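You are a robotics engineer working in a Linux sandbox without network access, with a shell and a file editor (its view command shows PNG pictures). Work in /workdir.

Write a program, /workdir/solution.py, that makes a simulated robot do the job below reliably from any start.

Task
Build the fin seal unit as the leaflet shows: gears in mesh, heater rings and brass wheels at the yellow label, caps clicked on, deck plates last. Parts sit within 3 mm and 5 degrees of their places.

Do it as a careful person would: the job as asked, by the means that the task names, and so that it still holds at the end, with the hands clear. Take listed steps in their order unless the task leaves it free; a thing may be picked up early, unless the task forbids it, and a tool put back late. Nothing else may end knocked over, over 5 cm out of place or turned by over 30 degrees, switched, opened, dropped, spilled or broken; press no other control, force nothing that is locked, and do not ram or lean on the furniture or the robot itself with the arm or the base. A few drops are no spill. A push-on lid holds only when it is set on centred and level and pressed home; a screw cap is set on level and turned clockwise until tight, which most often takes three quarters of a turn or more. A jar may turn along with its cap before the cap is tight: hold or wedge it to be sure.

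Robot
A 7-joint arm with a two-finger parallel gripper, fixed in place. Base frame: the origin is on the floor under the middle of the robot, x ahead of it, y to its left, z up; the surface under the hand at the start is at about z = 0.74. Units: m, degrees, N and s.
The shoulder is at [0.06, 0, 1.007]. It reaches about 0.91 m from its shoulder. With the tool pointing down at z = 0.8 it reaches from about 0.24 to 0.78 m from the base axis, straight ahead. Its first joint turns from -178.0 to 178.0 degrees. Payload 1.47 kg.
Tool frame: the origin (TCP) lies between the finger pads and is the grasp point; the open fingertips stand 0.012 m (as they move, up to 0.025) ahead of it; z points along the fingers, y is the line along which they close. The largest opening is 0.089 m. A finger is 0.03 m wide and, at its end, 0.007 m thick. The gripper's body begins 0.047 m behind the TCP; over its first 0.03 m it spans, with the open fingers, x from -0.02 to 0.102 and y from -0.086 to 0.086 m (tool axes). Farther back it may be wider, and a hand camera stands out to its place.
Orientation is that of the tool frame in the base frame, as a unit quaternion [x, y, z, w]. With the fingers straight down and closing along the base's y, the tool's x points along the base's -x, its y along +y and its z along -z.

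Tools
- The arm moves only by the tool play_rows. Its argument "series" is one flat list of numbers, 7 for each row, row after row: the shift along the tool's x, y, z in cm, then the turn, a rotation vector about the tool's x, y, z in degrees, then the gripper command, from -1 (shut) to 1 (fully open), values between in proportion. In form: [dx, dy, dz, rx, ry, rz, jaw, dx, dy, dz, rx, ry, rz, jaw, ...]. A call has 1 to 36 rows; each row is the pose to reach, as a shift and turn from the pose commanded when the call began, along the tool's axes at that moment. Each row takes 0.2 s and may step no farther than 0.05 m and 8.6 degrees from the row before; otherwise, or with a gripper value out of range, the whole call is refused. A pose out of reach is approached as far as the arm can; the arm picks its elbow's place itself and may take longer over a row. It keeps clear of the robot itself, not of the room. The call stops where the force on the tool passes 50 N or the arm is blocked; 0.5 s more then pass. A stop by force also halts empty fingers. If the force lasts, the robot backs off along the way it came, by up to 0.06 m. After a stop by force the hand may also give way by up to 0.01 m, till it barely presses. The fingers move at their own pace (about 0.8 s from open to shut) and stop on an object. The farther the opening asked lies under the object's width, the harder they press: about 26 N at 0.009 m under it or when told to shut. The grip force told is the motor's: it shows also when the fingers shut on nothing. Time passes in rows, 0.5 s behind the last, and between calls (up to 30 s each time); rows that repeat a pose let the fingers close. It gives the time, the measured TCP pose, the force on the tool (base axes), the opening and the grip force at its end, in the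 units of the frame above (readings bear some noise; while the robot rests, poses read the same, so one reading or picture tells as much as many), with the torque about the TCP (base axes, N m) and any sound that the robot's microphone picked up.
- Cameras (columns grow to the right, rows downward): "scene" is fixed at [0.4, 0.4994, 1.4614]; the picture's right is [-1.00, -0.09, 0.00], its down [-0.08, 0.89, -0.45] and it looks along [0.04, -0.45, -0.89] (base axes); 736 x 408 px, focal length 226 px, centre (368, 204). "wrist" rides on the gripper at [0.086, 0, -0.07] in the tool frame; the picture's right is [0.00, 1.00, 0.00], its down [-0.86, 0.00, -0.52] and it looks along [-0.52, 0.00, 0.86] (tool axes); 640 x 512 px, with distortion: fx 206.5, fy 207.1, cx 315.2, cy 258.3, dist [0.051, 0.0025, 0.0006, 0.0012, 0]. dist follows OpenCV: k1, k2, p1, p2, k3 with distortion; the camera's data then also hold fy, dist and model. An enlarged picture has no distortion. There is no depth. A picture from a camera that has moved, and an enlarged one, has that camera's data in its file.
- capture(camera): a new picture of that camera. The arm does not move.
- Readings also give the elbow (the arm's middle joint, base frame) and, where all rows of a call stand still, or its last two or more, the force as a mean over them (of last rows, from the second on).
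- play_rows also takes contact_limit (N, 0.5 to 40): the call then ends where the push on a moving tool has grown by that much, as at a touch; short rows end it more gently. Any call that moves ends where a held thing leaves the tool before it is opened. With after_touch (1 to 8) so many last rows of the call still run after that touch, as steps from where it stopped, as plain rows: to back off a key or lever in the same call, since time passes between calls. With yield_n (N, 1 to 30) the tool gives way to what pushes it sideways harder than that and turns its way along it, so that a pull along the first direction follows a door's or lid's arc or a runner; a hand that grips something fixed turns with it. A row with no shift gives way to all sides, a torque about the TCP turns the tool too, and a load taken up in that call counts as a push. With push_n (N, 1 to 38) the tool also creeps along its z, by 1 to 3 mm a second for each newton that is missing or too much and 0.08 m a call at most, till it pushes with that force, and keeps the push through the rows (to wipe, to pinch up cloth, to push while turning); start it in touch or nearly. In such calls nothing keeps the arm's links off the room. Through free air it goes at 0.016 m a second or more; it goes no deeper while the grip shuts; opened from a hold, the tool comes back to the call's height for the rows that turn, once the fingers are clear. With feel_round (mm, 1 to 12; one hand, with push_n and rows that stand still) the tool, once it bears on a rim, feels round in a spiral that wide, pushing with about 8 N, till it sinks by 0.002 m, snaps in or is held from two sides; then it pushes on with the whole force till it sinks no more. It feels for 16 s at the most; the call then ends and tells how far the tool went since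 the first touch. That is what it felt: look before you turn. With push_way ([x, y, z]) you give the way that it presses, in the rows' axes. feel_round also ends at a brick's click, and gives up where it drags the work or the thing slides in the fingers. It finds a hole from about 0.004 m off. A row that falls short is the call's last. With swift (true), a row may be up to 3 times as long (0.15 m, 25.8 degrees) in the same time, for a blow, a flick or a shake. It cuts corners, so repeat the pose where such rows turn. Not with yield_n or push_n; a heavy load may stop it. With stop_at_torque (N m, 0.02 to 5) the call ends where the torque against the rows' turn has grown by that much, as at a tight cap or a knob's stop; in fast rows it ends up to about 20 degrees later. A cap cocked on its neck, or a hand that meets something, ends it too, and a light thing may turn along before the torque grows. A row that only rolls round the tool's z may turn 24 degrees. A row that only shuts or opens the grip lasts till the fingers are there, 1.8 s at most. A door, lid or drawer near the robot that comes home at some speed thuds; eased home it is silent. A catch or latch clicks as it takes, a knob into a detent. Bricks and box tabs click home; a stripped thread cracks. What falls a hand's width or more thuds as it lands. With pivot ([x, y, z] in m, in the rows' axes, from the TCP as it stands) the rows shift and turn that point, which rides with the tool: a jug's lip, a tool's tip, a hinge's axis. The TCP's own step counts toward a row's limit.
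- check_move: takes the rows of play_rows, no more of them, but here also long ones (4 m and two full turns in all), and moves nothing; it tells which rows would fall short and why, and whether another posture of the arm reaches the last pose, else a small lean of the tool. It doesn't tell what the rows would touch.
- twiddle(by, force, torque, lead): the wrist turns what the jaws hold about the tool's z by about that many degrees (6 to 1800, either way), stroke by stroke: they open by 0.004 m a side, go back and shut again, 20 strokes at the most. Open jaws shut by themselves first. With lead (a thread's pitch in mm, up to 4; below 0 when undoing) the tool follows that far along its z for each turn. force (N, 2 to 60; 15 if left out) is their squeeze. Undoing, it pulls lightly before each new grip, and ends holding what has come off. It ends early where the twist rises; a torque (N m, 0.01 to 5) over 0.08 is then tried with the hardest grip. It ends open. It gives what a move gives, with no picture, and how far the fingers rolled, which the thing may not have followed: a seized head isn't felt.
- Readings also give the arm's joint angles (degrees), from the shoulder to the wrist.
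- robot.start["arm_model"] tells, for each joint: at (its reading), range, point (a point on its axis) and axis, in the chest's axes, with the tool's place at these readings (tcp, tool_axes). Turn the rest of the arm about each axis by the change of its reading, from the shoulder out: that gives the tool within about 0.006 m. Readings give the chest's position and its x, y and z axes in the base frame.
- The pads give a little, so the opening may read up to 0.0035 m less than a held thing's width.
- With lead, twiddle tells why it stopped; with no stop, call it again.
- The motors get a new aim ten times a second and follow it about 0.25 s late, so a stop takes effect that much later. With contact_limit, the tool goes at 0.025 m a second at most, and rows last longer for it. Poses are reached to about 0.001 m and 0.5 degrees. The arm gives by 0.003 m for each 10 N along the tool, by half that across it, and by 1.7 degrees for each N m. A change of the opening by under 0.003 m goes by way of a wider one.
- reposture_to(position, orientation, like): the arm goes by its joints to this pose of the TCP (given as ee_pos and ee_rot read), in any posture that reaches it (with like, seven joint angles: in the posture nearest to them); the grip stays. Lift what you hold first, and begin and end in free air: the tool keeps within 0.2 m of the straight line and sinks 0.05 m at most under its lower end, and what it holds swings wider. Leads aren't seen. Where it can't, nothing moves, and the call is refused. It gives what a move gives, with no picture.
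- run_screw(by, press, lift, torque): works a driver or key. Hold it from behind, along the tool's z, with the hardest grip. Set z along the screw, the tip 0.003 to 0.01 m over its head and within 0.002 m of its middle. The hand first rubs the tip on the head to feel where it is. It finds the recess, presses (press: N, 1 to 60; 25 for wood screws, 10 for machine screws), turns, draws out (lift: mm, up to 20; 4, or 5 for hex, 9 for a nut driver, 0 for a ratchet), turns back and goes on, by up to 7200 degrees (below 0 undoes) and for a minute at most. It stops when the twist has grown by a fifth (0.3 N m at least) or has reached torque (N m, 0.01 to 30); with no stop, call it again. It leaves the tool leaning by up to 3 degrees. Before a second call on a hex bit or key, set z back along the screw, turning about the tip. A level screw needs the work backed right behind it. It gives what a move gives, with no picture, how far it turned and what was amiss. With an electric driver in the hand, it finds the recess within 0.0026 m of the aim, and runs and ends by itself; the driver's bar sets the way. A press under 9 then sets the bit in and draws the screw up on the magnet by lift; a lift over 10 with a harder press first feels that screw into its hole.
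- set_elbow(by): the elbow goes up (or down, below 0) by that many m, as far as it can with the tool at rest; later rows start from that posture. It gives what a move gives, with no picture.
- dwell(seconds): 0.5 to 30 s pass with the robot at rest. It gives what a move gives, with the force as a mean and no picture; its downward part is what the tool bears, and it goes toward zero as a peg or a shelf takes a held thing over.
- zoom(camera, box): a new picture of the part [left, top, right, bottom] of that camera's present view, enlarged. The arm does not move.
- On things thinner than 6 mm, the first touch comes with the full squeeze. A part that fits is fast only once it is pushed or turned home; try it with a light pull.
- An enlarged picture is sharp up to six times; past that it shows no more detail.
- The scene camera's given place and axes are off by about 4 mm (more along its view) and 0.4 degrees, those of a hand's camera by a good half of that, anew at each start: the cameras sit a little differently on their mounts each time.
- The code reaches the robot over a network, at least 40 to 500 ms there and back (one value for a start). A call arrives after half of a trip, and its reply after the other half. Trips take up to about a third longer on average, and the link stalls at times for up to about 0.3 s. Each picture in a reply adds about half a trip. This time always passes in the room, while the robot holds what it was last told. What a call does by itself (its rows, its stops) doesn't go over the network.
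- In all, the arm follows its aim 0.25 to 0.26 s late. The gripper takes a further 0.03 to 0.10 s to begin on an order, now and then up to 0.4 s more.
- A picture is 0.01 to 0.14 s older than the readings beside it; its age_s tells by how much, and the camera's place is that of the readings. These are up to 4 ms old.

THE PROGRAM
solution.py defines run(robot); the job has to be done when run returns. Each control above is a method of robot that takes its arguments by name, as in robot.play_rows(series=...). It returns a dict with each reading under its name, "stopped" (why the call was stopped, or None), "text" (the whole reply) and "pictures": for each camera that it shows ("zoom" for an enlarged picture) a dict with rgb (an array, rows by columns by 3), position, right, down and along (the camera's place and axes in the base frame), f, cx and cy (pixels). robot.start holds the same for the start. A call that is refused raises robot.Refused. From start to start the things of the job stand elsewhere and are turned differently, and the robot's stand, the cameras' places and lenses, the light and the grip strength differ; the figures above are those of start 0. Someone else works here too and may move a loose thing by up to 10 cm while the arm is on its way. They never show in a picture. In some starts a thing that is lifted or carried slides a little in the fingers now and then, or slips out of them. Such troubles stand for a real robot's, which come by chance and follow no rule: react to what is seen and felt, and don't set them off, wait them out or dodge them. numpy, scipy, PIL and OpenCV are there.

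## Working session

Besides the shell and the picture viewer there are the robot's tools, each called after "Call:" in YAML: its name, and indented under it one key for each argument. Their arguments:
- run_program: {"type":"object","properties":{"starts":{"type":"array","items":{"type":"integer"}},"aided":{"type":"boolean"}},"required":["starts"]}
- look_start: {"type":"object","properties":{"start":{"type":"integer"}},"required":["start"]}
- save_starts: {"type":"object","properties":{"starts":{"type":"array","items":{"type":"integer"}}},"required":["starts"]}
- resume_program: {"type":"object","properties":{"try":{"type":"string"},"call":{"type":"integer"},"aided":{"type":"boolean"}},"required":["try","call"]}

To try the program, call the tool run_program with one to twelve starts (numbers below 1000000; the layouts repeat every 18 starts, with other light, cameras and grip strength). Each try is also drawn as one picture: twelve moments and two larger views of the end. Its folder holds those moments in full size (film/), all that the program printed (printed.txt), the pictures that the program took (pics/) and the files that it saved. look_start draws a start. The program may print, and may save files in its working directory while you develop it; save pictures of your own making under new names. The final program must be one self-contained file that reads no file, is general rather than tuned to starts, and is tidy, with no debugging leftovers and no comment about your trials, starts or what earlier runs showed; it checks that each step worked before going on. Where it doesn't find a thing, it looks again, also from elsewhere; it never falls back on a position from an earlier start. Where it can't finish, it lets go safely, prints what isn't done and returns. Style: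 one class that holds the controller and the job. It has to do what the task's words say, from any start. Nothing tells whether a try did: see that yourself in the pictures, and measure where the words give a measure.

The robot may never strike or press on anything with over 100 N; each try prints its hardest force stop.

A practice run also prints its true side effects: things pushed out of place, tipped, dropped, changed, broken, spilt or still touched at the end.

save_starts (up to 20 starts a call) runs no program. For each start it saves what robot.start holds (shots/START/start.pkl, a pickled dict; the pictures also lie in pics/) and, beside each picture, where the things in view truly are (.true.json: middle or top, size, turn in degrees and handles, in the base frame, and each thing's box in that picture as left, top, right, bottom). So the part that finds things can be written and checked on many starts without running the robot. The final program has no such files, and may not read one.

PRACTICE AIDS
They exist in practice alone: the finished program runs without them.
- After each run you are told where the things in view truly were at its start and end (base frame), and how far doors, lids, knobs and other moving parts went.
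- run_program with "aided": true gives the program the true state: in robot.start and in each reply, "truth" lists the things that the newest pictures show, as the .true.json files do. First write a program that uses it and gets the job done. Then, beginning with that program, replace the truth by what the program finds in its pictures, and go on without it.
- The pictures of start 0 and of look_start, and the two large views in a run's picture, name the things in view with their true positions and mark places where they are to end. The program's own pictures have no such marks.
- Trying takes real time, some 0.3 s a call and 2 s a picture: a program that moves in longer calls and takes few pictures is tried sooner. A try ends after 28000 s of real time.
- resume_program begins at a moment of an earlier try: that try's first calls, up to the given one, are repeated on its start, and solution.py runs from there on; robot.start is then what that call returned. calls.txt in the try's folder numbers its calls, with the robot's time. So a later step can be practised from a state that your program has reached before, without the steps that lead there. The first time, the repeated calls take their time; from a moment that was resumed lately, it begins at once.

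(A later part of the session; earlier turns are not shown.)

```bash
cd /workdir && sed -n 860,1330p dev/src.py
```

```text
        """Fits a thing's edges to the pictures; gives its frame and the share of edges that agree.

        freedom holds how far it may shift (m) along and turn (degrees) about the axes (its own, if none);
        ranges holds how far from each edge the picture is searched, round by round.
        """
        spread = np.r_[freedom[:3], np.radians(freedom[3:]), [0.006] * 3 * calibrate, [0.004] * 3 * calibrate]
        shown = [self.visible(view, name, frame) for view in views]
        if sum(map(len, shown)) < 12:
            return frame, 0.0
        mount, x, axes = self.mount, np.zeros(len(spread)), frame.rot if axes is None else axes

        def unpack(x):
            x = x * spread
            moved = Frame(frame.pos + axes.apply(x[:3]), Rotation.from_rotvec(axes.apply(x[3:6])) * frame.rot)
            return moved, mount + x[6:] if calibrate else mount

        def misses(x, matches):
            moved, seat = unpack(x)
            return np.concatenate([((self.project(view, self.place(moved, edges[:, :3]), seat) - uv) * n).sum(1)
                                   for view, edges, (uv, n, _) in zip(views, shown, matches)])

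        for reach in ranges:
            moved, self.mount = unpack(x)
            matches = [self.nearest_edges(view, moved, edges, reach) for view, edges in zip(views, shown)]
            clear = np.concatenate([match[2] for match in matches])
            noise = np.concatenate([np.full(len(edges), 0.3 + 0.12 * reach * self.scale(view, moved))
                                    for view, edges in zip(views, shown)])
            for _ in range(4):
                miss = misses(x, matches)
                slope = np.array([misses(x + 1e-3 * e, matches) - miss for e in np.eye(len(x))]).T / 1e-3
                weight = clear / (noise ** 2 + miss ** 2) / 4
                x -= np.linalg.solve(slope.T * weight @ slope + np.eye(len(x)), slope.T * weight @ miss + x)
        moved, self.mount = unpack(x)
        matches = [self.nearest_edges(view, moved, edges, max(0.7 * MM, ranges[-1]))
                   for view, edges in zip(views, shown)]
        agree = np.abs(misses(x, matches)) < np.maximum(2 * noise, 0.6 * MM * self.scale(views[0], moved))
        return moved, float((agree & np.concatenate([match[2] for match in matches])).mean())

    def nearest_edges(self, view, frame, edges, reach):
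        """For each point of a model's edges, the picture's edge beside it and whether there is one."""
        uv, normals = self.normals(view, frame, edges)
        span = max(2.0, reach * self.scale(view, frame))
        steps = np.arange(-span - 0.5, span + 0.75, 0.5)
        across = self.strength(view["slopes"], uv + steps[:, None, None] * normals, normals)
        peaks = (across[1:-1] >= across[2:]) & (across[1:-1] > across[:-2])
        rating = np.sqrt(across[1:-1]) * peaks * np.exp(-(steps[1:-1, None] / span) ** 2)
        at, each = rating.argmax(0) + 1, np.arange(len(uv))
        before, peak, after = (across[at + i, each] for i in (-1, 0, 1))
        offset = steps[at] + np.clip(0.25 * (before - after) / np.minimum(before - 2 * peak + after, -1e-9), -0.5, 0.5)
        found = uv + offset[:, None] * normals
        along = self.strength(view["slopes"], found, normals[:, ::-1] * [-1, 1])
        return found, normals, (rating.max(0) > 0) & (peak > 0.012) & (peak > 1.5 * along)

    @staticmethod
    def grid(reach, step):
        span = np.arange(-reach, reach + step / 2, step)
        return np.array([[x, y, 0] for x in span for y in span])

    def measure(self, view, name, frame):
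        """The exact frame of a level part that lies within a few millimetres of the given one."""
        kind = KINDS[name]
        if name == "deck plate":
            turns = np.add.outer([0, 180], np.arange(-2.5, 2.6, 0.5)).ravel()
            shifts = self.grid(8 * MM, 0.8 * MM)
        else:
            turns = np.arange(9) * 40 / kind.teeth if kind.teeth else [0]
            shifts = self.grid(5 * MM, 0.5 * MM)
        frame = self.best_match(view, name, [Frame(frame.pos, self.spin(t) * frame.rot) for t in turns], shifts)
        turn = 3.0 if len(turns) > 1 else 0.0
        return self.fit([view], name, frame, (2 * MM, 2 * MM, 0, 0, 0, turn), (1.0 * MM, 0.7 * MM, 0.5 * MM))

    def span(self, name, frame, margin):
        """Points round a thing, for a picture that takes it in."""
        points = self.surface(name)
        return self.place(frame, points[:, :3] + margin * points[:, 3:] * [1, 1, 0])

    def overlook(self, point, heading, tilt, distance, above=0.34):
        """The pose from which the hand's camera sees the point that far above the picture's middle."""
        rot = self.downward(heading, tilt)
        sight = self.eye_axes.T @ [0, -above, np.sqrt(1 - above ** 2)]
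        return self.in_reach(Frame(point - rot.apply(self.eye + distance * sight), rot))

    def measure_base(self):
        """Views the base from all sides. The first time, that also gives the table and the camera's seat."""
        views, bearing, first = [], self.polar(self.base.pos)[1], not self.mount.any()
        for turn, tilt in ((140, 0), (70, 28), (0, 0), (-70, 28), (-140, 0)):
            self.travel(self.overlook(self.base.pos + 0.04 * UP, bearing + turn, tilt, 0.27))
            views.append(self.look(self.span("base", self.base, 0.015), 230 if self.held else 290))
        turned = [Frame(self.base.pos, self.spin(t) * self.base.rot) for t in np.arange(-3, 3.1, 0.5)]
        matches = [self.best_match(view, "base", turned, self.grid(14 * MM, MM)) for view in views]
        # A camera that sits a little aside on its mount sees the base off by the same shift from every side.
        terms = np.vstack([np.c_[np.eye(2), view["axes"][:2, :2].T * -first] for view in views])
        x, y, *aside = np.linalg.lstsq(terms, np.ravel([match.pos[:2] for match in matches]), rcond=None)[0]
        self.mount[3:5] += aside
        frame = self.flat((x, y), np.median([self.wrap(self.yaw(match.rot) - self.yaw(self.base.rot))
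                                             for match in matches]) + self.yaw(self.base.rot))
        for ranges in ((5, 4, 3), (3, 2, 1.5, 1, 1)):
            frame, share = self.fit(views, "base", frame, (0.01, 0.01, 0.01 * first, 0, 0, 3),
                                    np.multiply(ranges, MM), calibrate=first)
        self.note("calibrated", share, frame.pos * 1000, self.yaw(frame.rot), np.degrees(self.mount[:3]), self.mount[3:] * 1000)  #D
        if share > 0.5:
            self.base, self.table = frame, frame.pos[2]
        elif first:
            self.mount = np.zeros(6)
        return share > 0.5

    def locate_base(self):
        """Measures the base where it is thought to be; if it is not there, searches for it."""
        if self.base is not None and self.measure_base():
            return
        views = self.survey(with_base=True)
        if self.base is None or not self.measure_base():
            raise Trouble("the base was not found")
        # The camera's seat is known now, so the same pictures give truer places.
        self.loose = [part for part in self.loose if part.get("stray")]
        self.digest(views)

    # ---------------------------------------------------------------- finding a part that lies anyhow

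    def silhouette(self, view, points, margin):
        """A mask of the picture over a convex thing."""
        mask = np.zeros(view["rgb"].shape[:2], np.float32)
        hull = cv2.convexHull(np.clip(self.project(view, points), -9999, 9999).astype(np.int32))
        cv2.fillConvexPoly(mask, hull, 1)
        return cv2.polylines(mask, [hull], True, 1, int(1 + 2 * margin * view["f"] / 0.3))

    def evidence(self, view, name, things):
        """For each pixel, how much it speaks for a part of that kind that is none of the known things."""
        maps = self.colours(view["rgb"], self.past_hand(view) > 0.5, 0.3 / view["f"])
        like, shiny = maps[name], name in SHINY
        matrix = self.camera(view) @ self.plane(self.map_corner, MAP_STEP, self.table)
        explained = 1 - cv2.warpPerspective(self.tabletop, matrix, like.shape[::-1])
        if len(self.leaflet):
            explained = np.maximum(explained, self.silhouette(view, self.leaflet, 6 * MM))
        for thing, frame in things:
            for outline, low, high in self.solids(thing, 4 * MM):
                points = self.place(frame, np.vstack([outline[:, :3] + z * UP for z in (low, high)]))
                mask = self.silhouette(view, points, 1.5 * MM)
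                if thing == "base" and not low:
                    like = np.maximum(like, (name == "idler") * maps["table"] * self.silhouette(view, points, 0))
                elif thing == "steel gear" and shiny:
                    explained = np.maximum(explained, mask * cv2.dilate(maps[thing], np.ones((5, 5))))
                elif thing == name or shiny or (maps[name] * mask).sum() > 0.2 * mask.sum():
                    explained = np.maximum(explained, mask)
        against = 0.15 if shiny else 0.3 + 0.5 * np.maximum(maps["table"], maps["base"])
        view["evidence"], view["seen"] = (like * (1 - explained) - against * (maps["seen"] - like)), maps["seen"]
        view["depth"] = self.depth(view, np.vstack([self.shell(*thing, 2 * MM) for thing in things]))

    def depth(self, view, points):
        """For each pixel, how far off the nearest of the points is."""
        depth, away = np.ones(view["rgb"].shape[:2], np.float32), (points - view["position"]) @ view["axes"][2]
        col, row = np.clip(self.project(view, points).round(), 0, np.subtract(depth.shape[::-1], 1)).astype(int).T
        np.minimum.at(depth, (row, col), away)
        return cv2.erode(depth, np.ones((int(0.01 * view["f"]) | 1,) * 2, np.uint8))

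    def pattern(self, name):
        """A part's coloured points and its edges, about its middle.

        An edge is a point, its direction, the normals of its two sides and whether it is sharp.
        """
        kind = KINDS[name]
        spacing, top = min(kind.radius / 4, 0.009), kind.floor or kind.height
        points, edges = self.surface(name, spacing).copy(), []

        def add(line, one, other, sharp=1):
            edges.append(np.hstack([line, 0 * line[:, :3] + one, 0 * line[:, :3] + other, 0 * line[:, :1] + sharp]))

        for outline, low, high in self.solids(name, spacing)[bool(kind.teeth):]:
            out = np.cross(outline[:, 3:], UP)
            for z, normal in ((high, UP), (low, -UP))[:2 - bool(low)]:
                add(outline + [0, 0, z, 0, 0, 0], out, normal)
            for z in np.linspace(low, high, 5)[1:4] if kind.band else ():
                add(np.c_[outline[:, :3] + z * UP, 0 * out + UP],
                    *(self.spin(turn / len(out)).apply(out) for turn in (-180, 180)), sharp=0)
        for z, normal in ((top, UP), (0, -UP)):
            for turn, side in itertools.product(range(kind.teeth), (-1, 1)):
                flank = np.array([[kind.radius - 2.1 * MM, side * 1.5 * MM, z], [1, -0.2 * side, 0]])
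                add(self.spin(360 * turn / kind.teeth).apply(flank).reshape(1, 6), normal, normal)
            for x in () if kind.band else (-PIN[0], PIN[0]):
                add(self.circle(x, HOLE_Y, z, HOLE_RADIUS, 20), normal, normal)
        if kind.band:
            for radius in kind.rims[1:]:
                add(self.circle(0, 0, kind.height, radius, 16), UP, UP)
            for radius in kind.rims[1:] or (BORE,):
                add(self.circle(0, 0, 0, radius, 16), -UP, -UP)
            radius = np.hypot(points[:, 0], points[:, 1])
            points[:, :2] *= np.minimum((kind.root or 1) / (radius[:, None] + 1e-9), 1)
            covered = (points[:, 2] == kind.floor) & (points[:, 5] > 0) & (radius < kind.grip / 2)
            points = points[(points[:, 5] == 0) | (radius >= kind.band[0]) & (radius <= kind.band[1] + MM) & ~covered]
        edges = np.vstack(edges)
        points[:, 2] -= top / 2
        edges[:, 2] -= top / 2
        return points.astype(np.float32), edges.astype(np.float32), top / 2

    def agreement(self, views, pattern, places, turns):
        """For each of many poses, how well the pictures show the part's colour and its edges there."""
        (points, edges, half), colour, outline = pattern, 0.0, 0.0
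        for view in views:
            camera = self.camera(view)
            matrix = (camera[:, :3] @ turns).transpose(0, 2, 1).astype(np.float32)
            origin = (places @ camera[:, :3].T + camera[:, 3])[:, None].astype(np.float32)
            eye = np.einsum("nij,ni->nj", turns, view["position"] - places).astype(np.float32)
            eye /= np.linalg.norm(eye, axis=1, keepdims=True)
            highest = np.where(eye[:, 2:] > -0.3, 1, half + 0.1 * MM)
            seen = points[:, :3] @ matrix + origin
            facing = np.maximum(eye @ points[:, 3:].T, 0) * (points[:, 2] < highest)
            uv = seen[..., :2] / seen[..., 2:]
            facing *= seen[..., 2] < self.sample(view["depth"], uv) + 5 * MM
            colour += (self.sample(view["evidence"], uv) * facing).mean(1) / 0.28
            seen, way = edges[:, :3] @ matrix + origin, edges[:, 3:6] @ matrix
            uv = seen[..., :2] / seen[..., 2:]
            x, y = np.moveaxis(way[..., :2] - uv * way[..., 2:], 2, 0)
            one, other = eye @ edges[:, 6:9].T, eye @ edges[:, 9:12].T
            shown = (np.maximum(one, other) > 0) & (np.minimum(one, other) < edges[:, 12]) & (edges[:, 2] < highest)
            xx, xy, yy = np.moveaxis(self.sample(view["soft"], uv), 2, 0)
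            along = np.maximum((xx * x * x + 2 * xy * x * y + yy * y * y) / (x * x + y * y + 1e-9), 0)
            across, along = np.sqrt(np.maximum(xx + yy - along, 0)), np.sqrt(along)
            outline += ((across - along) / (across + along + 0.02) * shown).sum(1) / (shown.sum(1) + 1e-9)
        return colour / len(views), outline / len(views)

    def find_pose(self, views, name, places):
        """The part's best pose near any of the places: tries many at random, then betters the best step by step."""
        pattern, random = self.pattern(name), np.random.default_rng(0)
        points, _, half = pattern
        levers = np.sqrt((points[:, :3] ** 2).sum(1, keepdims=True) - points[:, :3] ** 2).max(0)
        angles = random.uniform([-180, -25, -180], [180, 25, 180], (len(places), 3))
        turns = Rotation.from_euler("ZYX", angles, degrees=True).as_matrix()

        def rated(places, turns):
            sunk = self.table - places[:, 2] - (turns[:, 2] @ points[:, :3].T).min(1)
            colour, outline = self.agreement(views, pattern, places, turns)
            return 0.6 * colour + outline - 50 * np.maximum(sunk - MM, 0)

        def bettered(places, turns, count, largest, smallest):
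            for step, size in enumerate(np.geomspace(largest, smallest, 6)):
                for view in views:
                    blur = np.clip(0.5 * size, 0.3 * MM, 1.2 * MM) * view["f"] / 0.3
                    view["soft"] = cv2.GaussianBlur(view["slopes"], (0, 0), blur)
                if step == 0:
                    best = np.argsort(-rated(places, turns))[:count]
                    places, turns = places[best], turns[best]
                noise = random.normal(0, size, (count, 60, 6)) * random.random((count, 60, 1))
                noise[:, 0] = 0
                spins = Rotation.from_rotvec((noise[..., 3:] / levers).reshape(-1, 3)).as_matrix()
                places, turns = (places[:, None] + noise[..., :3]).reshape(-1, 3), np.repeat(turns, 60, 0) @ spins
                best = rated(places, turns).reshape(count, 60).argmax(1) + 60 * np.arange(count)
                places, turns = places[best], turns[best]
            order = np.argsort(-rated(places, turns))
            return places[order], turns[order]

        places, turns = bettered(places, turns, 24, 6 * MM, 2 * MM)
        rolls = np.c_[180 * random.integers(2, size=4000), random.uniform(-180, 180, 4000)]
        near = places[0] + random.normal(0, KINDS[name].height / 3, (4000, 3))
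        rolled = bettered(near, turns[0] @ Rotation.from_euler("ZX", rolls, degrees=True).as_matrix(),
                          24, 4 * MM, 1.5 * MM)
        yaws = np.degrees(np.arctan2(turns[0, 1, 0], turns[0, 0, 0])) + rolls[:1000, 0] + rolls[:1000, 1] / 40
        level = bettered(near[:1000] * [1, 1, 0] + (self.table + half) * UP, self.spin(yaws[:, None]).as_matrix(),
                         6, 3 * MM, 1.5 * MM)
        places, turns = (np.vstack([a[:4], b[:7], c[:3]]) for a, b, c in zip((places, turns), rolled, level))
        places, turns = bettered(np.vstack([places, places]), np.vstack([turns, turns * [1, -1, -1]]), 24, 3 * MM, MM)
        places, turns = bettered(places, turns, 6, MM, 0.25 * MM)
        colour, outline = self.agreement(views, pattern, places[:1], turns[:1])
        frame = Frame(places[0] - turns[0] @ (half * UP), Rotation.from_matrix(turns[0]))
        return frame, float(colour[0]), float(outline[0])

    def votes(self, views, name, cells):
        """For each point in the room, how well the pictures that show it agree on the part's colour there."""
        total, count = 0.0, 0.0
        for view in views:
            uv, blur = self.project(view, cells), 0.5 * min(KINDS[name].radius, 0.025) * view["f"] / 0.3
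            total += np.sqrt(self.sample(cv2.GaussianBlur(np.maximum(view["evidence"], 0), (0, 0), blur), uv))
            count += self.sample(view["seen"], uv)
        return total / np.maximum(count, min(len(views), 3))

    def any_lying(self, views, name, centre, half):
        """The parts of that kind within half of the centre. One that is not upright on the table is a stray."""
        kind, found = KINDS[name], []
        cells = np.array([self.grid(half, 5 * MM) + np.r_[centre[:2], self.table + z]
                          for z in np.arange(5, 100, 5) * MM])
        for _ in range(4):
            votes = self.votes(views, name, cells)
            if votes.max() < 0.3:
                break
            peak = cells[np.unravel_index(votes.argmax(), votes.shape)]
            odds = (votes ** 6 * (np.linalg.norm(cells - peak, axis=2) < 0.03 + kind.radius)).ravel()
            places = np.random.default_rng(0).choice(cells.reshape(-1, 3), 5000, p=odds / odds.sum())
            frame, colour, outline = self.find_pose(views, name, places)
            if name in REVERSIBLE and frame.rot.apply(UP)[2] < 0:
                frame = self.chain(frame, Frame(kind.height * UP, self.downward(0)))
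            part = {"name": name, "frame": self.squared(name, frame), "score": min(1.6 * outline + 0.2 * colour, 1)}
            part["stray"] = (self.lean(frame.rot) > (12 if kind.band else 4)
                             or abs(frame.pos[2] - self.table) > 4 * MM)
            self.note("lying", name, votes.max(), colour, outline, self.middle(part) * 1000, "lean", self.lean(frame.rot), part["stray"])  #D
            part["c"], part["o"], part["v"] = colour, outline, votes.max()  #D
            if outline > (0.25 + 0.05 * (name in SHINY) if colour > 0.15 else 0.5) and all(
                    np.linalg.norm(self.middle(part) - self.middle(other)) > 0.015 for other in found):
                found.append(part)
            for view in views:
                for points in (self.shell(name, frame), self.circle(*peak, 6 * MM)[:, :3]):
                    view["evidence"] = np.minimum(view["evidence"], 1 - self.silhouette(view, points, 2 * MM))
        return [part if part["stray"] else dict(part, frame=self.flat(self.middle(part), self.yaw(part["frame"].rot)))
                for part in found]

    def squared(self, name, frame):
        """A round part on the table lies on a face or squarely on its side: the frame, set right to that."""
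        lean, axis = self.lean(frame.rot), np.cross(UP, frame.rot.apply(UP))
        off, lowest = self.wrap(lean, 90), self.shell(name, frame)[:, 2].min()
        if not KINDS[name].band or lean < 45 or abs(off) > 10 or lowest > self.table + 3 * MM:
            return frame
        return self.turned(frame, self.place(frame, KINDS[name].height / 2 * UP), -off * axis / np.linalg.norm(axis))

    def middle(self, part):
        return self.place(part["frame"], KINDS[part["name"]].height / 2 * UP)

    def hunt(self, name, point, half=0.16):
        """Looks at a place from four sides and maps it anew; gives the parts of that kind, however they lie."""
        centre, views = np.r_[point[:2], self.table + 0.03], []
        self.opening = FULL_OPENING
        for turn in np.array([135, 45, -45, -135]) * np.copysign(1, self.wrist_turn(self.aim)):
            self.travel(self.overlook(centre, self.polar(centre)[1] + turn, 0, 0.24 + 0.5 * half, 0.1))
            views.append(self.look(self.circle(*centre, half + 0.01)[:, :3], 330))
        self.loose = [part for part in self.loose
                      if part["name"] != name or np.linalg.norm(self.middle(part)[:2] - centre[:2]) > half - 0.02]
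        plain = [part for view in views for part in self.round_parts(view, centre, half) if part["score"] > 0.7]
        self.remember([part for part in plain if part["name"] != name])
        self.weigh(views, name)
        found = self.any_lying(views, name, centre, half)
        self.loose = [part for part in self.loose + [part for part in plain if part["name"] == name]
                      if all(np.linalg.norm(self.middle(part) - self.middle(new)) > 0.015 for new in found)]
        self.remember(found)
        return found

    def weigh(self, views, name):
        """Marks in each view what may be a part of that kind other than those that are known for sure."""
        unsure = [part["frame"] for part in self.loose if part["score"] < 0.7]
        things = [thing for thing in self.things() if not any(thing[1] is frame for frame in unsure)]
        for view in views:
            self.evidence(view, name, things)

    def suspects(self, views, name):
        """The places on the table where a sweep shows the part's colour though no part is known there."""
        self.weigh(views, name)
        cells = self.map_cells(self.table + 0.011)
        votes = np.max([self.votes(views[i:i + 2], name, cells) for i in range(len(views) - 1)], axis=0)
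        peaks = (votes == cv2.dilate(votes, np.ones((41, 41), np.uint8))) & (votes > 0.35)
        self.note("suspects", np.c_[votes[peaks], cells[peaks] * 1000])  #D
        return cells[peaks][np.argsort(-votes[peaks])]

    # ---------------------------------------------------------------- picking

    def seat(self, slot):
        return self.chain(self.base, Frame(np.r_[slot.xy, slot.z], self.spin(slot.turn)))

    def grasp(self, name, frame, heading, tilt=0.0):
        """The tool's pose for taking the part, the fingertips' lowest corner just over its floor."""
        kind, lean = KINDS[name], np.radians(tilt)
        point = self.place(frame, [0, np.mean(RAIL_Y) if name == "deck plate" else 0, 0])
        tip = point + (kind.floor + 3.2 * MM + 0.015 * np.sin(lean)) * UP
        if tilt:
            tip += self.spin(heading).apply([0.0105 * np.cos(lean), 0, 0])
        rot = self.downward(heading, tilt)
        return Frame(tip - self.fingertip(kind.grip) * rot.apply(UP), rot)

    def rate(self, tool, opening, obstacles):
        """How good a pose is to come down to: room for the hand, then an easy posture."""
        turn, room = abs(self.wrist_turn(tool)), np.minimum(self.clearances(tool, opening, obstacles), 0.008)
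        return (0.6 * room.min() + 0.4 * room.mean() - (turn > WRIST_TURN)
                - 1e-5 * abs(turn - 90) - 3e-6 * abs(self.wrist_turn(tool) - self.wrist_turn(self.aim)))

    def failed_at(self, point):
        """The tool's poses in the attempts that failed at this place."""
        return [tool for place, tool in self.failures if np.linalg.norm(place[:2] - point[:2]) < 0.015]

    def choose_grasp(self, part):
        """The heading and tilt for taking a part; the hand leans only for what lies far out."""
        name, frame = part["name"], part["frame"]
        bearing = self.polar(frame.pos)[1]
        if name == "deck plate":
            ways = [(self.yaw(frame.rot) + turn, 0) for turn in (0, 180)]
        else:
            ways = [(bearing + turn, 0) for turn in range(-160, 161, 10)]
            ways += [(bearing + turn, tilt) for turn in range(-30, 31, 10) for tilt in (20, 30, 40, 50)]
        obstacles, opening = self.obstacles(part), KINDS[name].grip + 0.012
        tried = [self.yaw(tool.rot) for tool in self.failed_at(frame.pos)]

        def rating(way):
            (heading, tilt), tool = way, self.grasp(name, frame, *way)
            spare = min(self.spare_reach(tool), self.spare_reach(self.lifted(tool, 0.06)))
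            lack = 30 * min(spare, 0) + 0.5 * min(spare - 0.01, 0) * (tilt > 0)
            return (self.rate(tool, opening, obstacles) + lack - 0.006 * (tilt > 0) - 5e-5 * tilt
                    - 0.002 * sum(abs(self.wrap(heading - before)) < 45 for before in tried))

        self.note("grasp way", np.array(max(ways, key=rating)) - [bearing, 0], "rating", 1000 * max(map(rating, ways)), "r", self.polar(frame.pos)[0])  #D
        return max(ways, key=rating)

    def sight(self, frame, half, lowest_row=400):
        """Looks round a place; gives the parts that lie there."""
        view = self.look(self.place(frame, self.circle(0, 0, 0.01, half)[:, :3]), lowest_row)
        found = self.round_parts(view, frame.pos, half)
        if half > PLATE_HALF[0] + 0.02:
            corner, size = frame.pos[:2] - 0.28, int(0.56 / MAP_STEP)
            maps = self.top_view(view, corner, size, MAP_STEP, self.table + 0.01)
            found += self.plates([view], maps["deck plate"], corner)
        self.note("sight", [(p["name"][:5], round(p["score"], 2), *np.round(p["frame"].pos[:2] * 1000).astype(int).tolist()) for p in found])  #D
        return found

    def searches(self, name):
        """Looks for a missing part ever farther afield, pausing after each look."""
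        yield
        if self.failures:
            yield self.hunt(name, self.base.pos)
        for _ in range(2):
            views = self.survey()
            yield
            for point in self.suspects(views, name)[:3]:
                yield self.hunt(name, point, 0.16 if name == "deck plate" else 0.09)

    def find(self, name):
        """The part of that kind to take next, a stray before all others. Any that is missing is looked for."""
        def rank(part):
            return part["score"] - 0.1 * len(self.failed_at(self.middle(part)))

        needed = sum(slot.name == name for slot in SLOTS[len(self.done):])
        for _ in self.searches(name):
            parts = [part for part in self.loose if part["name"] == name]
            if sum(part["score"] > 0.6 for part in parts) >= needed:
                break
        if not parts:
            raise Trouble(f"no {name} was found")
        return max(parts, key=lambda part: rank(part) + 0.5 * part.get("stray", False))

    def approach(self, part):
        """Brings the hand over the part and sees whether it still lies there; gives it as now seen."""
        name, self.focus = part["name"], part["frame"].pos
        self.opening = FULL_OPENING
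        self.travel(self.raised(self.grasp(name, part["frame"], *self.choose_grasp(part))))
        found = self.sight(part["frame"], 0.18 if name == "deck plate" else 0.125)
        self.forget(part)
        self.remember(found)
        same = [other for other in self.loose if other["name"] == name and not other.get("stray") and any(
            seen["name"] == name and self.covers(name, other["frame"], seen["frame"].pos) for seen in found)]
        if not same:
            raise Trouble(f"the {name} is not where it was seen")
        part = max(same, key=lambda p: p["score"] - 5 * np.linalg.norm(p["frame"].pos - self.focus))
        self.focus = part["frame"].pos
        return part

    def examine(self, part):
        """Measures a loose part in a close picture."""
        name, frame = part["name"], part["frame"]
        view = self.look(self.span(name, frame, 0.011))
        frame, share = self.measure(view, name, frame)
        self.note("measured", name, share, frame.pos * 1000, self.yaw(frame.rot), "moved", (frame.pos - part["frame"].pos) * 1000)  #D
        if share < 0.65:
            raise Trouble(f"the {name} does not lie as it was seen")
        if name == "cap":  #D
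            self.note("bore", self.fit([view], "spacer", frame, (0.5 * MM, 0.5 * MM, 0, 0, 0, 0), (0.7 * MM,))[1] - share)  #D
        if name == "cap" and self.fit([view], "spacer", frame, (0.5 * MM, 0.5 * MM, 0, 0, 0, 0), (0.7 * MM,))[1] > share - 0.12:
            raise Trouble("the cap lies upside down")
        part["frame"] = frame

    def pick(self, part):
        """Takes the part from the table; gives the tilt that this needed."""
        part = self.approach(part)
        name, kind = part["name"], KINDS[part["name"]]
        heading, tilt = self.choose_grasp(part)
        tool = self.grasp(name, part["frame"], heading, tilt)
        self.travel(self.raised(tool))
        self.opening = kind.grip + 0.012
        if not self.play([self.lifted(tool, 0.04)], contact_limit=8):
            raise Trouble(f"something stands over the {name}")
```

```bash
cd /workdir && sed -n 1330,1844p dev/src.py | head -c 29500
```

```text
            raise Trouble(f"something stands over the {name}")
        self.examine(part)
        if name == "deck plate":
            heading += self.wrap(self.yaw(part["frame"].rot) - heading, 180)
        tool = self.grasp(name, part["frame"], heading, tilt)
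        self.settle(self.lifted(tool, 0.022), 0.8 * MM)
        if not self.rise(tool.pos[2] - self.measured().pos[2], contact_limit=6):
            raise Trouble(f"the fingers met something beside the {name}")
        self.close_on(part, tool, kind.grip)
        return tilt

    def close_on(self, part, tool, width):
        """Shuts the fingers on the part and makes sure that they have it."""
        self.set_fingers(0.0)
        self.note("gripped", self.state["width"], self.state["grasp_force"], self.state["wrist_force"], self.state["moment"], self.local(self.measured(), tool.pos) * 1000)  #D
        if abs(self.state["width"] - width + MM) > 3 * MM:
            raise Trouble(f"the {part['name']} is not between the fingers")
        meant = self.chain(self.invert(tool), part["frame"])
        x, _, z = self.local(self.measured(), part["frame"].pos)
        hold = Frame(np.array([x, meant.pos[1], z]), meant.rot)
        self.held = Held(part["name"], hold, hold, width)
        self.forget(part)

    def fetch(self, name):
        """Gets a part of that kind upright into the hand; a stray, or one from far out, is first laid down anew."""
        part = self.find(name)
        for _ in range(8):
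            if self.is_awkward(part):
                part = self.rescue(part)
            elif self.pick(part):
                part = self.put_down()
            else:
                return
        raise Trouble(f"the {name} could not be set upright")

    # ---------------------------------------------------------------- picking up a stray

    def is_awkward(self, part):
        """Whether the usual grip won't do: the part is a stray or hemmed in, or that grip has failed on it."""
        name, frame = part["name"], part["frame"]
        if part.get("stray") or len(self.failed_at(self.middle(part))) > 1:
            return True
        tool = self.grasp(name, frame, *self.choose_grasp(part))
        self.note("finger room", 1000 * self.clearances(tool, KINDS[name].grip + 0.012, self.obstacles(part)))  #D
        room = self.clearances(tool, KINDS[name].grip + 0.012, self.obstacles(part))
        return room[:2].min() < 1.5 * MM or room.min() < -MM

    def pinches(self, name, frame):
        """The ways to pinch a part, in its own frame: closing direction, width and the points that bear."""
        kind = KINDS[name]
        if name == "deck plate":
            bands = ((kind.grip, np.mean(RAIL_Y), (0.01, kind.height)), (2 * PLATE_HALF[1], 0, (0, kind.floor)))
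            ways = [([0, side, 0], width, [[x, y, z] for x in (-0.008, 0.008) for z in np.linspace(*zs, 3)])
                    for width, y, zs in bands for side in (-1, 1)]
            ways += [(side * UP, kind.floor, [[x, y, kind.floor / 2] for x in (-0.008, 0.008) for y in (-0.024, -0.02)])
                     for side in (-1, 1)]
            return [(closing, width, np.add(points, [x, 0, 0])) for closing, width, points in ways for x in (0, -0.025, 0.025)]
        top, up = kind.floor or kind.height, frame.rot.inv().apply(UP)
        ways = [(side * UP, top, self.circle(0, 0, top / 2, kind.radius - 3 * MM)[:, :3]) for side in (-1, 1)]
        for width, low, high in {(kind.grip, kind.floor, kind.height), (2 * kind.radius, 0, top)}:
            ways += [(self.spin(np.degrees(np.arctan2(up[1], up[0])) + turn).apply([1, 0, 0]), width,
                      np.linspace(low, high, 5)[:, None] * UP) for turn in range(0, 360, 15)]
        return ways

    def stray_poses(self, part):
        """The tool's poses that pinch the part, each with the width and with how well the pads cover it."""
        frame = part["frame"]
        for closing, width, points in self.pinches(part["name"], frame):
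            y = frame.rot.apply(closing)
            if abs(y[2]) > 0.6:
                continue
            roll = Rotation.from_euler("x", -np.arcsin(y[2]))
            for tilt in range(-30, 61, 10):
                rot = self.downward(np.degrees(np.arctan2(y[1], y[0])) + 90) * roll * Rotation.from_euler(
                    "y", tilt, degrees=True)
                seen = rot.inv().apply(self.place(frame, points))
                for aside, depth in itertools.product((-8 * MM, 0, 8 * MM), np.array([4, 7, 10, 14]) * MM):
                    tip = np.r_[seen.mean(0)[:2] + [aside, 0], seen[:, 2].min() + depth]
                    inside = np.minimum(0.015 - abs(seen[:, 0] - tip[0]), tip[2] - seen[:, 2])
                    cover = min(self.ramp(inside, 0, 6 * MM).sum() / 4, 1)
                    if cover > 0.3:
                        yield Frame(rot.apply(tip - self.fingertip(width) * UP), rot), width, cover

    def laying(self, name, hold, width):
        """The hand's best attitude for setting the part down, how far from ideal that is and the gap left under it.

        A part rights itself from a moderate lean; failing that, it is best stood squarely on its side.
        """
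        kind, ups = KINDS[name], self.attitudes.inv().apply(UP)
        corners = self.hand_corners(width)
        hand = ((corners @ ups.T).min(axis=(1, 2)) - HAND_MARGINS[:, None]).min(0)
        gap = np.maximum((self.shell(name, hold, 6 * MM) @ ups.T).min(0) - hand + MM, 0)
        upright = ups @ hold.rot.apply(UP)
        lean = np.degrees(np.arccos(np.clip(abs(upright) if name in REVERSIBLE else upright, -1, 1)))
        tipping = np.degrees(np.arctan2(min(kind.radius, 0.025), kind.floor or kind.height / 2))
        miss = np.where(lean < tipping - 10, lean, 90 + 4 * abs(lean - 90)) + 6 * gap / MM + 1000 * (gap > 6 * MM)
        miss += 1000 * (name == "deck plate") * (abs(ups @ hold.rot.apply([1, 0, 0])) > 0.1)
        best = np.argmin(miss + 5 * abs(ups[:, 0]) + 15 * abs(ups[:, 1]))
        return self.attitudes[best], miss[best], gap[best]

    def choose_pinch(self, part):
        """A pose and width for taking a stray, if any: room for the hand, a sure grip, a way to set it upright."""
        name, frame = part["name"], part["frame"]
        everything = np.vstack([self.obstacles(part), self.shell(name, frame)])
        obstacles = everything[np.linalg.norm(everything - self.middle(part), axis=1) < 0.3]
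        tried, rated = self.failed_at(self.middle(part)), []
        for tool, width, cover in self.stray_poses(part):
            lowest = (self.hand_corners(width) @ tool.rot.as_matrix()[2]).min(axis=(1, 2)) + tool.pos[2]
            if (lowest - HAND_MARGINS).min() > self.table + MM and self.is_easy(tool):
                miss = self.laying(name, self.chain(self.invert(tool), frame), width)[1]
                again = sum((tool.rot * before.rot.inv()).magnitude() < np.radians(25) for before in tried)
                off_middle = abs(self.local(tool, self.middle(part))[0]) * (name == "deck plate")
                rated.append((40 * cover - np.clip(miss, 10, 200) - 0.15 * (180 - self.lean(tool.rot)) - 25 * again
                              - 300 * off_middle, tool, width))
        best = (-np.inf,)
        for rating, tool, width in sorted(rated, key=lambda way: -way[0]):
            if rating < best[0]:
                break
            room = min(3.5 * MM, self.wrist_room(tool, everything))
            for pose in (tool, self.backed(tool, 0.015), self.backed(tool, 0.03), self.lifted(self.backed(tool, 0.03), 0.03)):
                if rating - self.crowding(room) > best[0]:
                    room = min(room, self.clearances(pose, width + FINGER_GAP, obstacles).min())
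            if rating - self.crowding(room) > best[0]:
                best = rating - self.crowding(room), room, tool, width
        if len(best) == 1 or best[1] < -MM or len(tried) % 4 == 3:
            return None
        self.note("pinch", len(rated), best[0], "room", best[1] * 1000, "width", best[3], "turn", self.wrist_turn(best[2]), "x,y up", np.degrees(np.arcsin(best[2].rot.as_matrix()[2, :2])), "miss, gap", np.multiply(self.laying(name, self.chain(self.invert(best[2]), frame), best[3])[1:], [1, 1000]))  #D
        return best[2:]

    @staticmethod
    def crowding(room):
        return 1e4 * (3.5 * MM - room) + 8e4 * max(MM - room, 0)

    def backed(self, tool, by):
        return Frame(self.place(tool, -by * UP), tool.rot)

    def way_out(self, part):
        """The least sideways shift after which nothing is over the part; none where it is on a shaft."""
        surface = self.surface(part["name"])
        under = self.place(part["frame"], surface[part["frame"].rot.apply(surface[:, 3:])[:, 2] < 0.1, :3])
        tree, obstacles = cKDTree(under[:, :2]), self.obstacles(part)
        for shift in sorted(self.grid(0.014, 2 * MM), key=np.linalg.norm):
            gap, nearest = tree.query(obstacles[:, :2] - shift[:2], distance_upper_bound=2.5 * MM)
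            near = np.isfinite(gap)
            if not (obstacles[near, 2] > under[nearest[near], 2] + 6 * MM).any():
                return shift
        return np.zeros(3)

    def reach_in(self, part, tool, opening):
        """Brings the fingers gently down their own length to a pose beside the part."""
        before = self.backed(tool, 0.03)
        self.travel(self.lifted(self.raised(before), max(before.pos[2] - self.table - 0.1, 0)))
        self.opening = opening
        if not self.play([self.lifted(before, 0.03), before], contact_limit=8):
            raise Trouble(f"something stands over the {part['name']}")
        self.settle(before, MM)
        self.play([Frame(self.aim.pos + tool.pos - before.pos, self.aim.rot)], contact_limit=6)
        self.note("at stray", self.local(self.measured(), tool.pos) * 1000, self.state["joint angles"])  #D
        self.look(self.span(part["name"], part["frame"], 0.02))  #D
        if np.linalg.norm(self.measured().pos - tool.pos) > 5 * MM:
            raise Trouble(f"the fingers met something beside the {part['name']}")

    def pushes(self, part, obstacles):
        """Ways to push a part into the open with one finger: the tool's first pose, the opening and the shift."""
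        middle, shell = self.middle(part), self.shell(part["name"], part["frame"])
        tree = cKDTree(obstacles[obstacles[:, 2] > shell[:, 2].min() + 4 * MM])

        def freedom(bearing):
            gaps = tree.query(middle + np.outer(np.linspace(0.01, PUSH, 9), self.spin(bearing).apply([1, 0, 0])))[0]
            return gaps.min() + 0.3 * min(gaps[-1], 0.03)

        for bearing in sorted(np.arange(0, 360, 15) + self.yaw(self.base.rot), key=freedom)[-8:]:
            way, across = self.spin(bearing).apply(np.eye(3)[:2])
            for turn, opening, side, aside in itertools.product(
                    (0, 90, 180, 270), (0.0, 0.03, 0.06, FULL_OPENING), (-1, 1), np.arange(-4, 5, 2) * MM):
                half = 0.015 if turn % 180 == 0 else 0.008 + 0.007 * (opening == 0)
                tip = middle - way * (((middle - shell) @ way).max() + half + 4 * MM) + aside * across - 2 * MM * UP
                rot = self.downward(bearing + turn)
                tool = Frame(tip - rot.apply([0, side * (opening / 2 + 0.004), self.fingertip(opening)]), rot)
                if abs(self.wrist_turn(tool)) < WRIST_TURN and self.spare_reach(self.lifted(tool, 0.03)) > 0:
                    yield freedom(bearing) - 0.3 * abs(aside), tool, opening, PUSH * way

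    def nudge(self, part):
        """Pushes a part that the fingers cannot get round out into the open."""
        obstacles = self.obstacles(part)
        obstacles = obstacles[np.linalg.norm(obstacles - self.middle(part), axis=1) < 0.3]
        shell, tried, best = self.shell(part["name"], part["frame"]), self.failed_at(self.middle(part)), (-np.inf,)
        for rating, tool, opening, shift in sorted(self.pushes(part, obstacles), key=lambda push: -push[0]):
            rating -= 0.005 * sum(np.linalg.norm(tool.pos[:2] - before.pos[:2]) < 0.01 for before in tried)
            room = min(self.clearances(tool, opening, shell).min(), 3 * MM)
            for share in (0, 0.5, 1, 0.25, 0.75):
                if room > -MM and rating + 4 * room > best[0]:
                    room = min(room, self.clearances(Frame(tool.pos + share * shift, tool.rot), opening, obstacles).min())
            if room > -MM and rating + 4 * room > best[0]:
                best = rating + 4 * room, tool, opening, shift
        if len(best) == 1:
            raise Trouble(f"the fingers cannot get at the {part['name']}")
        _, tool, opening, shift = best
        self.note("nudge", best[0] * 1000, self.local(self.base, tool.pos) * 1000, self.yaw(tool.rot) - self.yaw(self.base.rot), opening, self.base.rot.inv().apply(shift) * 1000)  #D
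        self.failures.append((self.focus, tool))
        self.reach_in(part, tool, opening)
        self.play([Frame(self.aim.pos + shift, self.aim.rot)], contact_limit=8)
        self.look(self.span(part["name"], part["frame"], 0.06))  #D
        self.play([Frame(self.aim.pos - 0.04 * shift, self.aim.rot)])
        self.rise_clear()
        part.update(frame=Frame(part["frame"].pos + 0.8 * shift, part["frame"].rot), stray=True)
        return part

    def rescue(self, part):
        """Takes a stray from where it fell and lays it on the table, as upright as one grip allows."""
        name, self.focus = part["name"], self.middle(part)
        found = self.hunt(name, self.focus, KINDS[name].radius + 0.04)
        if not found:
            raise Trouble(f"the {name} is not where it was seen")
        part = min(found, key=lambda new: np.linalg.norm(self.middle(new) - self.focus))
        self.focus = self.middle(part)
        if not self.is_awkward(part):
            return part
        pinch, shift = self.choose_pinch(part), self.way_out(part)
        if pinch is None:
            return self.nudge(part)
        tool, width = pinch
        self.reach_in(part, tool, width + FINGER_GAP)
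        self.close_on(part, tool, width)
        aside = Frame(self.aim.pos + shift + 2 * MM * UP, self.aim.rot)
        if not self.play([aside, self.lifted(aside, max(self.table + 0.13 - aside.pos[2], 0.02))], contact_limit=15):
            self.play([tool], contact_limit=8)
            self.held = None
            raise Trouble(f"the {name} is caught")
        return self.put_down()

    # ---------------------------------------------------------------- putting down

    def free_spot(self, attitude):
        """The tool's pose for laying the part in the hand on a bare place, well within reach."""
        name, hold, _, width = self.held
        room = cv2.distanceTransform(self.bare, cv2.DIST_L2, 3) * MAP_STEP
        obstacles, steep = self.obstacles(), self.lean(attitude) < 172
        tree, here = cKDTree(obstacles[:, :2]), self.polar(self.aim.pos)[1]
        turns = (0, 50, -50, 90, -90, 130, -130) if steep else (np.clip(self.wrist_turn(self.aim), -160, 160),)
        spots = []
        for radius, bearing, turn in itertools.product(np.arange(0.42, 0.7, 0.02), here + np.arange(-90, 91, 3), turns):
            rot = self.spin(bearing + turn) * attitude
            points = self.shell(name, Frame(np.zeros(3), rot * hold.rot), 0.012)
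            offset = self.around(radius, bearing, self.table) - np.r_[points.mean(0)[:2], points[:, 2].min()]
            tool, rim = Frame(offset - rot.apply(hold.pos), rot), (points + offset)[:, :2]
            gap = min(self.on_map(room, rim).min(), 0.05)
            gap = min(gap, tree.query(rim)[0].min()) if gap > 0.008 else 0
            if gap > 0.008:
                spots.append((gap - 0.02 * np.linalg.norm(tool.pos[:2] - self.aim.pos[:2])
                              - 3e-5 * abs(turn - self.wrist_turn(self.aim)), tool))
        for _, tool in sorted(spots, key=lambda spot: -spot[0]):
            if self.is_easy(tool) and self.is_easy(self.lifted(tool, 0.04)) and min(
                    self.wrist_room(tool, obstacles), *self.clearances(tool, width + 0.012, obstacles)) > 0.01:
                return tool
        raise Trouble("there is no free place on the table")

    def put_down(self):
        """Lays the part in the hand on a free place, as upright as can be; gives it as a loose part."""
        name, hold, _, width = self.held
        attitude, miss, gap = self.laying(name, hold, width)
        for _ in range(3):
            tool = self.lifted(self.free_spot(attitude), gap)
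            self.travel(self.raised(tool))
            self.play([self.lifted(tool, 0.06), self.lifted(tool, 0 if gap else -6 * MM)], contact_limit=4)
            frame = self.chain(self.measured(), hold)
            self.note("put down", frame.pos * 1000, "lean", self.lean(frame.rot), "gap", gap * 1000, "left", (self.measured().pos - tool.pos) * 1000, self.state["joint angles"])  #D
            if self.measured().pos[2] < tool.pos[2] + 0.012 + 0.02 * (name == "deck plate"):
                break
            col, row = ((frame.pos[:2] - self.map_corner) / MAP_STEP).astype(int)
            self.bare[row - 10:row + 11, col - 10:col + 11] = 0
        self.let_go(self.backed(self.aim, 0.02))
        part = {"name": name, "frame": frame, "score": 1.0, "stray": miss > 10}
        if not part["stray"]:
            part["frame"] = self.flat(self.middle(part), self.yaw(frame.rot))
        self.look(self.span(name, frame, 0.03))  #D
        self.loose.append(part)
        return part

    def let_go(self, by_way_of=None):
        """Opens the fingers just clear of whatever is between them and goes up."""
        self.held = None
        self.set_fingers(min(max(self.state["width"] + FINGER_GAP, self.opening), FULL_OPENING))
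        if by_way_of:
            self.play([by_way_of])
        self.rise_clear()

    # ---------------------------------------------------------------- fitting

    def tool_for(self, goal):
        """The tool's pose that brings the part in the hand to the goal."""
        return self.leaned(self.chain(goal, self.invert(self.held.frame)), goal.pos)

    def choose_pose(self, slot):
        """Of the turns at which the part fits its place, the one that leaves the hand most room."""
        kind, seat = KINDS[slot.name], self.seat(slot)
        turns = [0] if slot.name == "deck plate" else np.arange(0, 360, 360 / (kind.teeth or 45))
        tools = [self.tool_for(Frame(seat.pos, self.spin(turn) * seat.rot)) for turn in turns]
        obstacles = self.obstacles(slot)
        tool = max(tools, key=lambda tool: self.rate(tool, kind.grip + 0.008, obstacles))
        self.note("place rating", 1000 * self.rate(tool, kind.grip + 0.008, obstacles), self.wrist_turn(tool), self.polar(tool.pos)[0], 1000 * np.minimum(self.clearances(tool, kind.grip + 0.008, obstacles), 0.02), "lean", np.degrees(np.arccos(-tool.rot.apply(UP)[2] - 1e-9)))  #D
        return tool

    def base_in_place(self):
        """Whether a look past the held part shows the base where it was."""
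        view = self.look(self.span("base", self.base, 0.01), 230)
        frame, share = self.fit([view], "base", self.base, (3 * MM, 3 * MM, 0, 0, 0, 2), (2 * MM, MM, MM))
        self.note("base", share, self.local(self.base, frame.pos) * 1000, self.yaw(frame.rot) - self.yaw(self.base.rot))  #D
        return share > 0.35 and np.linalg.norm(frame.pos - self.base.pos) < 1.2 * MM

    def measure_hold(self):
        """Measures how the part sits in the fingers now: it may have turned, slid or tipped on the way."""
        (name, _, hold, _), tool = self.held, self.measured()
        kind, frame = KINDS[name], self.chain(tool, hold)
        view = self.look(self.span(name, frame, 0.01))
        phases = np.arange(-4, 5) * 40 / kind.teeth if kind.teeth else [0]
        slides = self.grid(9 * MM, 0.5 * MM)[:, [0, 2, 1]]
        ranges, turn = (MM, 0.7 * MM, 0.5 * MM), 3.0 if kind.teeth else 0.0

        def spun(frame):
            return [Frame(frame.pos, frame.rot * self.spin(phase)) for phase in phases]

        level = self.best_match(view, name, spun(frame), tool.rot.apply(slides[np.abs(slides[:, 2]) < 1e-6]))
        level, share = self.fit([view], name, level, (2 * MM, 0.5 * MM, 0.05 * MM, 0, 0, turn), ranges, tool.rot)
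        tips = [self.turned(level, tool.pos, tool.rot.apply([0, tip, 0])) for tip in np.arange(-20, 21, 2.5)]
        free = self.best_match(view, name, tips, tool.rot.apply(slides))
        free = self.best_match(view, name, spun(free), tool.rot.apply(self.grid(MM, 0.5 * MM)[:, [0, 2, 1]]))
        free, free_share = self.fit([view], name, free, (2 * MM, 0.5 * MM, 2 * MM, 0, 2, turn), ranges, tool.rot)
        for f, sh in ((level, share), (free, free_share)):  #D
            self.note("hold", sh, (self.local(tool, f.pos) - hold.pos) * 1000, (tool.rot.inv() * f.rot * hold.rot.inv()).as_rotvec(degrees=True), "w", self.state["width"])  #D
        now = self.chain(self.invert(tool), free if free_share > share + 0.15 else level)
        now.pos[1] = hold.pos[1]
        self.held = self.held._replace(frame=now)
        middle = self.place(now, [0, 0, kind.height])
        if max(share, free_share) < 0.4 or abs(middle[0]) > 8 * MM or now.rot.apply(UP)[2] > -np.cos(np.radians(6)):
            raise Trouble(f"the {name} sits badly in the fingers")

    def lower(self, tool):
        """Lowers the part toward its seat until it bears; gives the height that is left."""
        self.rise(tool.pos[2] - self.measured().pos[2] - 2.5 * MM, contact_limit=6)
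        left = self.measured().pos[2] - tool.pos[2]
        self.note("  down", self.local(tool, self.measured().pos) * 1000, self.state["wrist_force"], self.state["moment"])  #D
        return left

    def wiggle(self, slot, on_top):
        """Presses lightly and works the part about, till the bore or the teeth find their way."""
        teeth, start = KINDS[slot.name].teeth, self.aim
        pivot = self.place(start, self.held.frame.pos)
        swing = 180 / teeth if teeth and not on_top else 0.8
        reach = 2 * MM if on_top else 0.6 * MM
        poses = []
        for angle in np.linspace(0, 4 * np.pi, 19):
            pose = self.turned(start, pivot, swing * np.sin(angle / 2) * UP)
            poses.append(Frame(pose.pos + reach * np.array([np.cos(angle), np.sin(angle), 0]) - 1.5 * MM * UP, pose.rot))
        self.play(poses + [start])

    def press(self, reach):
        """Presses down, at most twice, until a click is heard."""
        for depth in (reach, 4 * MM):
            if not self.clicked:
                self.rise(-depth, contact_limit=24)
                self.note("  press", self.local(self.base, self.measured().pos) * 1000, self.state["wrist_force"], self.clicked)  #D

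    def press_from_above(self, slot):
        """Presses a cap that has not clicked in the grip with the shut fingertips."""
        top = self.seat(slot).pos + (KINDS["cap"].height + self.fingertip(0.0)) * UP
        obstacles = self.obstacles(slot)
        tool = max((self.leaned(Frame(top, self.downward(heading)), top) for heading in range(0, 360, 10)),
                   key=lambda tool: self.rate(tool, 0.0, obstacles))
        self.opening = 0.0
        self.travel(self.raised(tool))
        self.settle(self.lifted(tool, 0.01))
        self.press(0.018)
        self.rise_clear()

    def try_cap(self, slot):
        """Tries a cap with a light pull. One that is not fast comes off, to be set on anew."""
        seat, grip, obstacles = self.seat(slot), KINDS["cap"].grip, self.obstacles(slot)
        tool = max((self.leaned(self.grasp("cap", seat, heading), seat.pos) for heading in range(0, 360, 10)),
                   key=lambda tool: self.rate(tool, grip + FINGER_GAP, obstacles))
        self.reach_in({"name": "cap", "frame": seat}, tool, grip + FINGER_GAP)
        self.close_on({"name": "cap", "frame": seat}, tool, grip)
        start, load = self.aim, self.state["wrist_force"][2]
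        for height in np.arange(1.5, 8, 1.5) * MM:
            self.play([self.lifted(start, height)])
            self.note("  pull", self.local(self.base, self.measured().pos) * 1000, self.state["wrist_force"])  #D
            if self.state["wrist_force"][2] < load - 3:
                self.play([start])
                self.let_go()
                return
        raise Trouble("the cap did not click on")

    def insert(self, slot, tool):
        """Brings the part down its shaft or onto its pins; tells whether it got to its seat."""
        entry = {"idler": STUB_TOP, "deck plate": PIN_TOP}.get(slot.name, SHAFT_TOP) - slot.z
        home = {"cap": 4 * MM, "deck plate": 2.2 * MM}.get(slot.name, 3.5 * MM)
        self.play([self.lifted(tool, entry + 0.012)], contact_limit=6)
        self.measure_hold()
        tool = self.nearest_pose(slot, tool)
        self.settle(self.lifted(tool, entry + 4 * MM), lever=0.15 if slot.name == "deck plate" else 0.06)
        self.note("over", self.local(self.measured(), self.lifted(tool, entry + 4 * MM).pos) * 1000, self.state["joint angles"])  #D
        self.clicked = False
        left = self.lower(tool)
        for _ in range(2):
            if left > home:
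                self.wiggle(slot, left > entry - 2 * MM)
                left = self.lower(tool)
        return left <= home

    def install(self, slot):
        """Carries the part in the hand to the unit and leaves it on its seat."""
        self.focus = self.seat(slot).pos
        self.travel(self.raised(self.choose_pose(slot)))
        if not self.base_in_place():
            self.locate_base()
            self.travel(self.raised(self.choose_pose(slot)))
        tool = self.choose_pose(slot)
        if not any(self.insert(slot, tool) for _ in range(3)):
            raise Trouble(f"the {slot.name} does not go home")
        if slot.name == "cap":
            self.press(8 * MM)
        self.let_go()
        if not self.is_seated(slot):
            raise Trouble(f"the {slot.name} is not seen on its seat")

    def is_seated(self, slot):
        """Whether a look from where the hand is shows the part on its seat."""
        kind, seat = KINDS[slot.name], self.seat(slot)
        view = self.look(self.span(slot.name, seat, 0.02))
        turns = np.arange(9) * 40 / kind.teeth if kind.teeth else [0]
        frame = self.best_match(view, slot.name, [Frame(seat.pos, self.spin(turn) * seat.rot) for turn in turns],
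                                self.grid(MM, 0.5 * MM))
        freedom = (0.5 * MM, 0.5 * MM, MM, 0, 0, 3.0 if kind.teeth else 0.0)
        frame, share = self.fit([view], slot.name, frame, freedom, (MM, 0.7 * MM, 0.5 * MM))
        self.note("seated", share, (frame.pos - seat.pos) * 1000)  #D
        return share > 0.5 and np.linalg.norm(frame.pos - seat.pos) < 3.5 * MM

    def has_landed(self, slot):
        """Whether one of the strays lies just where the part belongs; if so, it counts as fitted."""
        seat = self.seat(slot)
        for part in self.loose:
            off = self.chain(self.invert(seat), part["frame"])
            turn = self.lean(off.rot) / 8 if KINDS[slot.name].band else np.degrees(off.rot.magnitude()) / 2
            if part["name"] == slot.name and turn < 1 and np.linalg.norm(off.pos) < 4.5 * MM:
                self.forget(part)
                return True
        return False

    def nearest_pose(self, slot, tool):
        """The pose next to the given one that brings the part, as it is now held, to its seat."""
        seat, kind = self.seat(slot), KINDS[slot.name]
        turn = self.yaw(tool.rot * self.held.frame.rot) - self.yaw(seat.rot)
        turn -= self.wrap(turn, 360 / kind.teeth if kind.teeth else 360 if slot.name == "deck plate" else 1)
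        return self.tool_for(Frame(seat.pos, self.spin(turn) * seat.rot))

    # ---------------------------------------------------------------- the job

    def recover(self, name):
        """Frees the hand after a step that did not work, and sees how things lie now."""
        self.failures.append((self.focus, self.aim))
        focus = self.focus
        if self.held:
            self.put_down()
        self.let_go()
        self.hunt(name, focus)

    def fit_next(self, attempt):
        """Fetches and fits the next part in the leaflet's order."""
        slot = SLOTS[len(self.done)]
        self.note("==", slot, attempt)  #D
        if attempt:
            self.recover(slot.name)
        else:
            self.clicked = False
        if not self.has_landed(slot):
            self.fetch(slot.name)
            self.install(slot)
        for step in (self.press_from_above, self.try_cap):
            if slot.name == "cap" and not self.clicked:
                step(slot)
        self.done.append(slot)

    def withdraw(self, attempt):
        """Lays down whatever is held and takes the hand up and away from the unit."""
        if attempt:
            self.mend_posture()
        if self.held:
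            self.put_down()
        self.let_go()
        bearing = self.polar(self.aim.pos)[1]
        self.travel(Frame(self.around(0.4, bearing, self.table + 0.28), self.downward(bearing + 90)))

    def persist(self, step, attempts=ATTEMPTS):
        """Tries a step again while it does not work; tells whether it worked in the end."""
        for attempt in range(attempts):
            try:
                step(attempt)
                return True
            except (Trouble, self.robot.Refused) as trouble:
                print(f"Attempt {attempt + 1}: {trouble}.")
                self.note("TROUBLE
```

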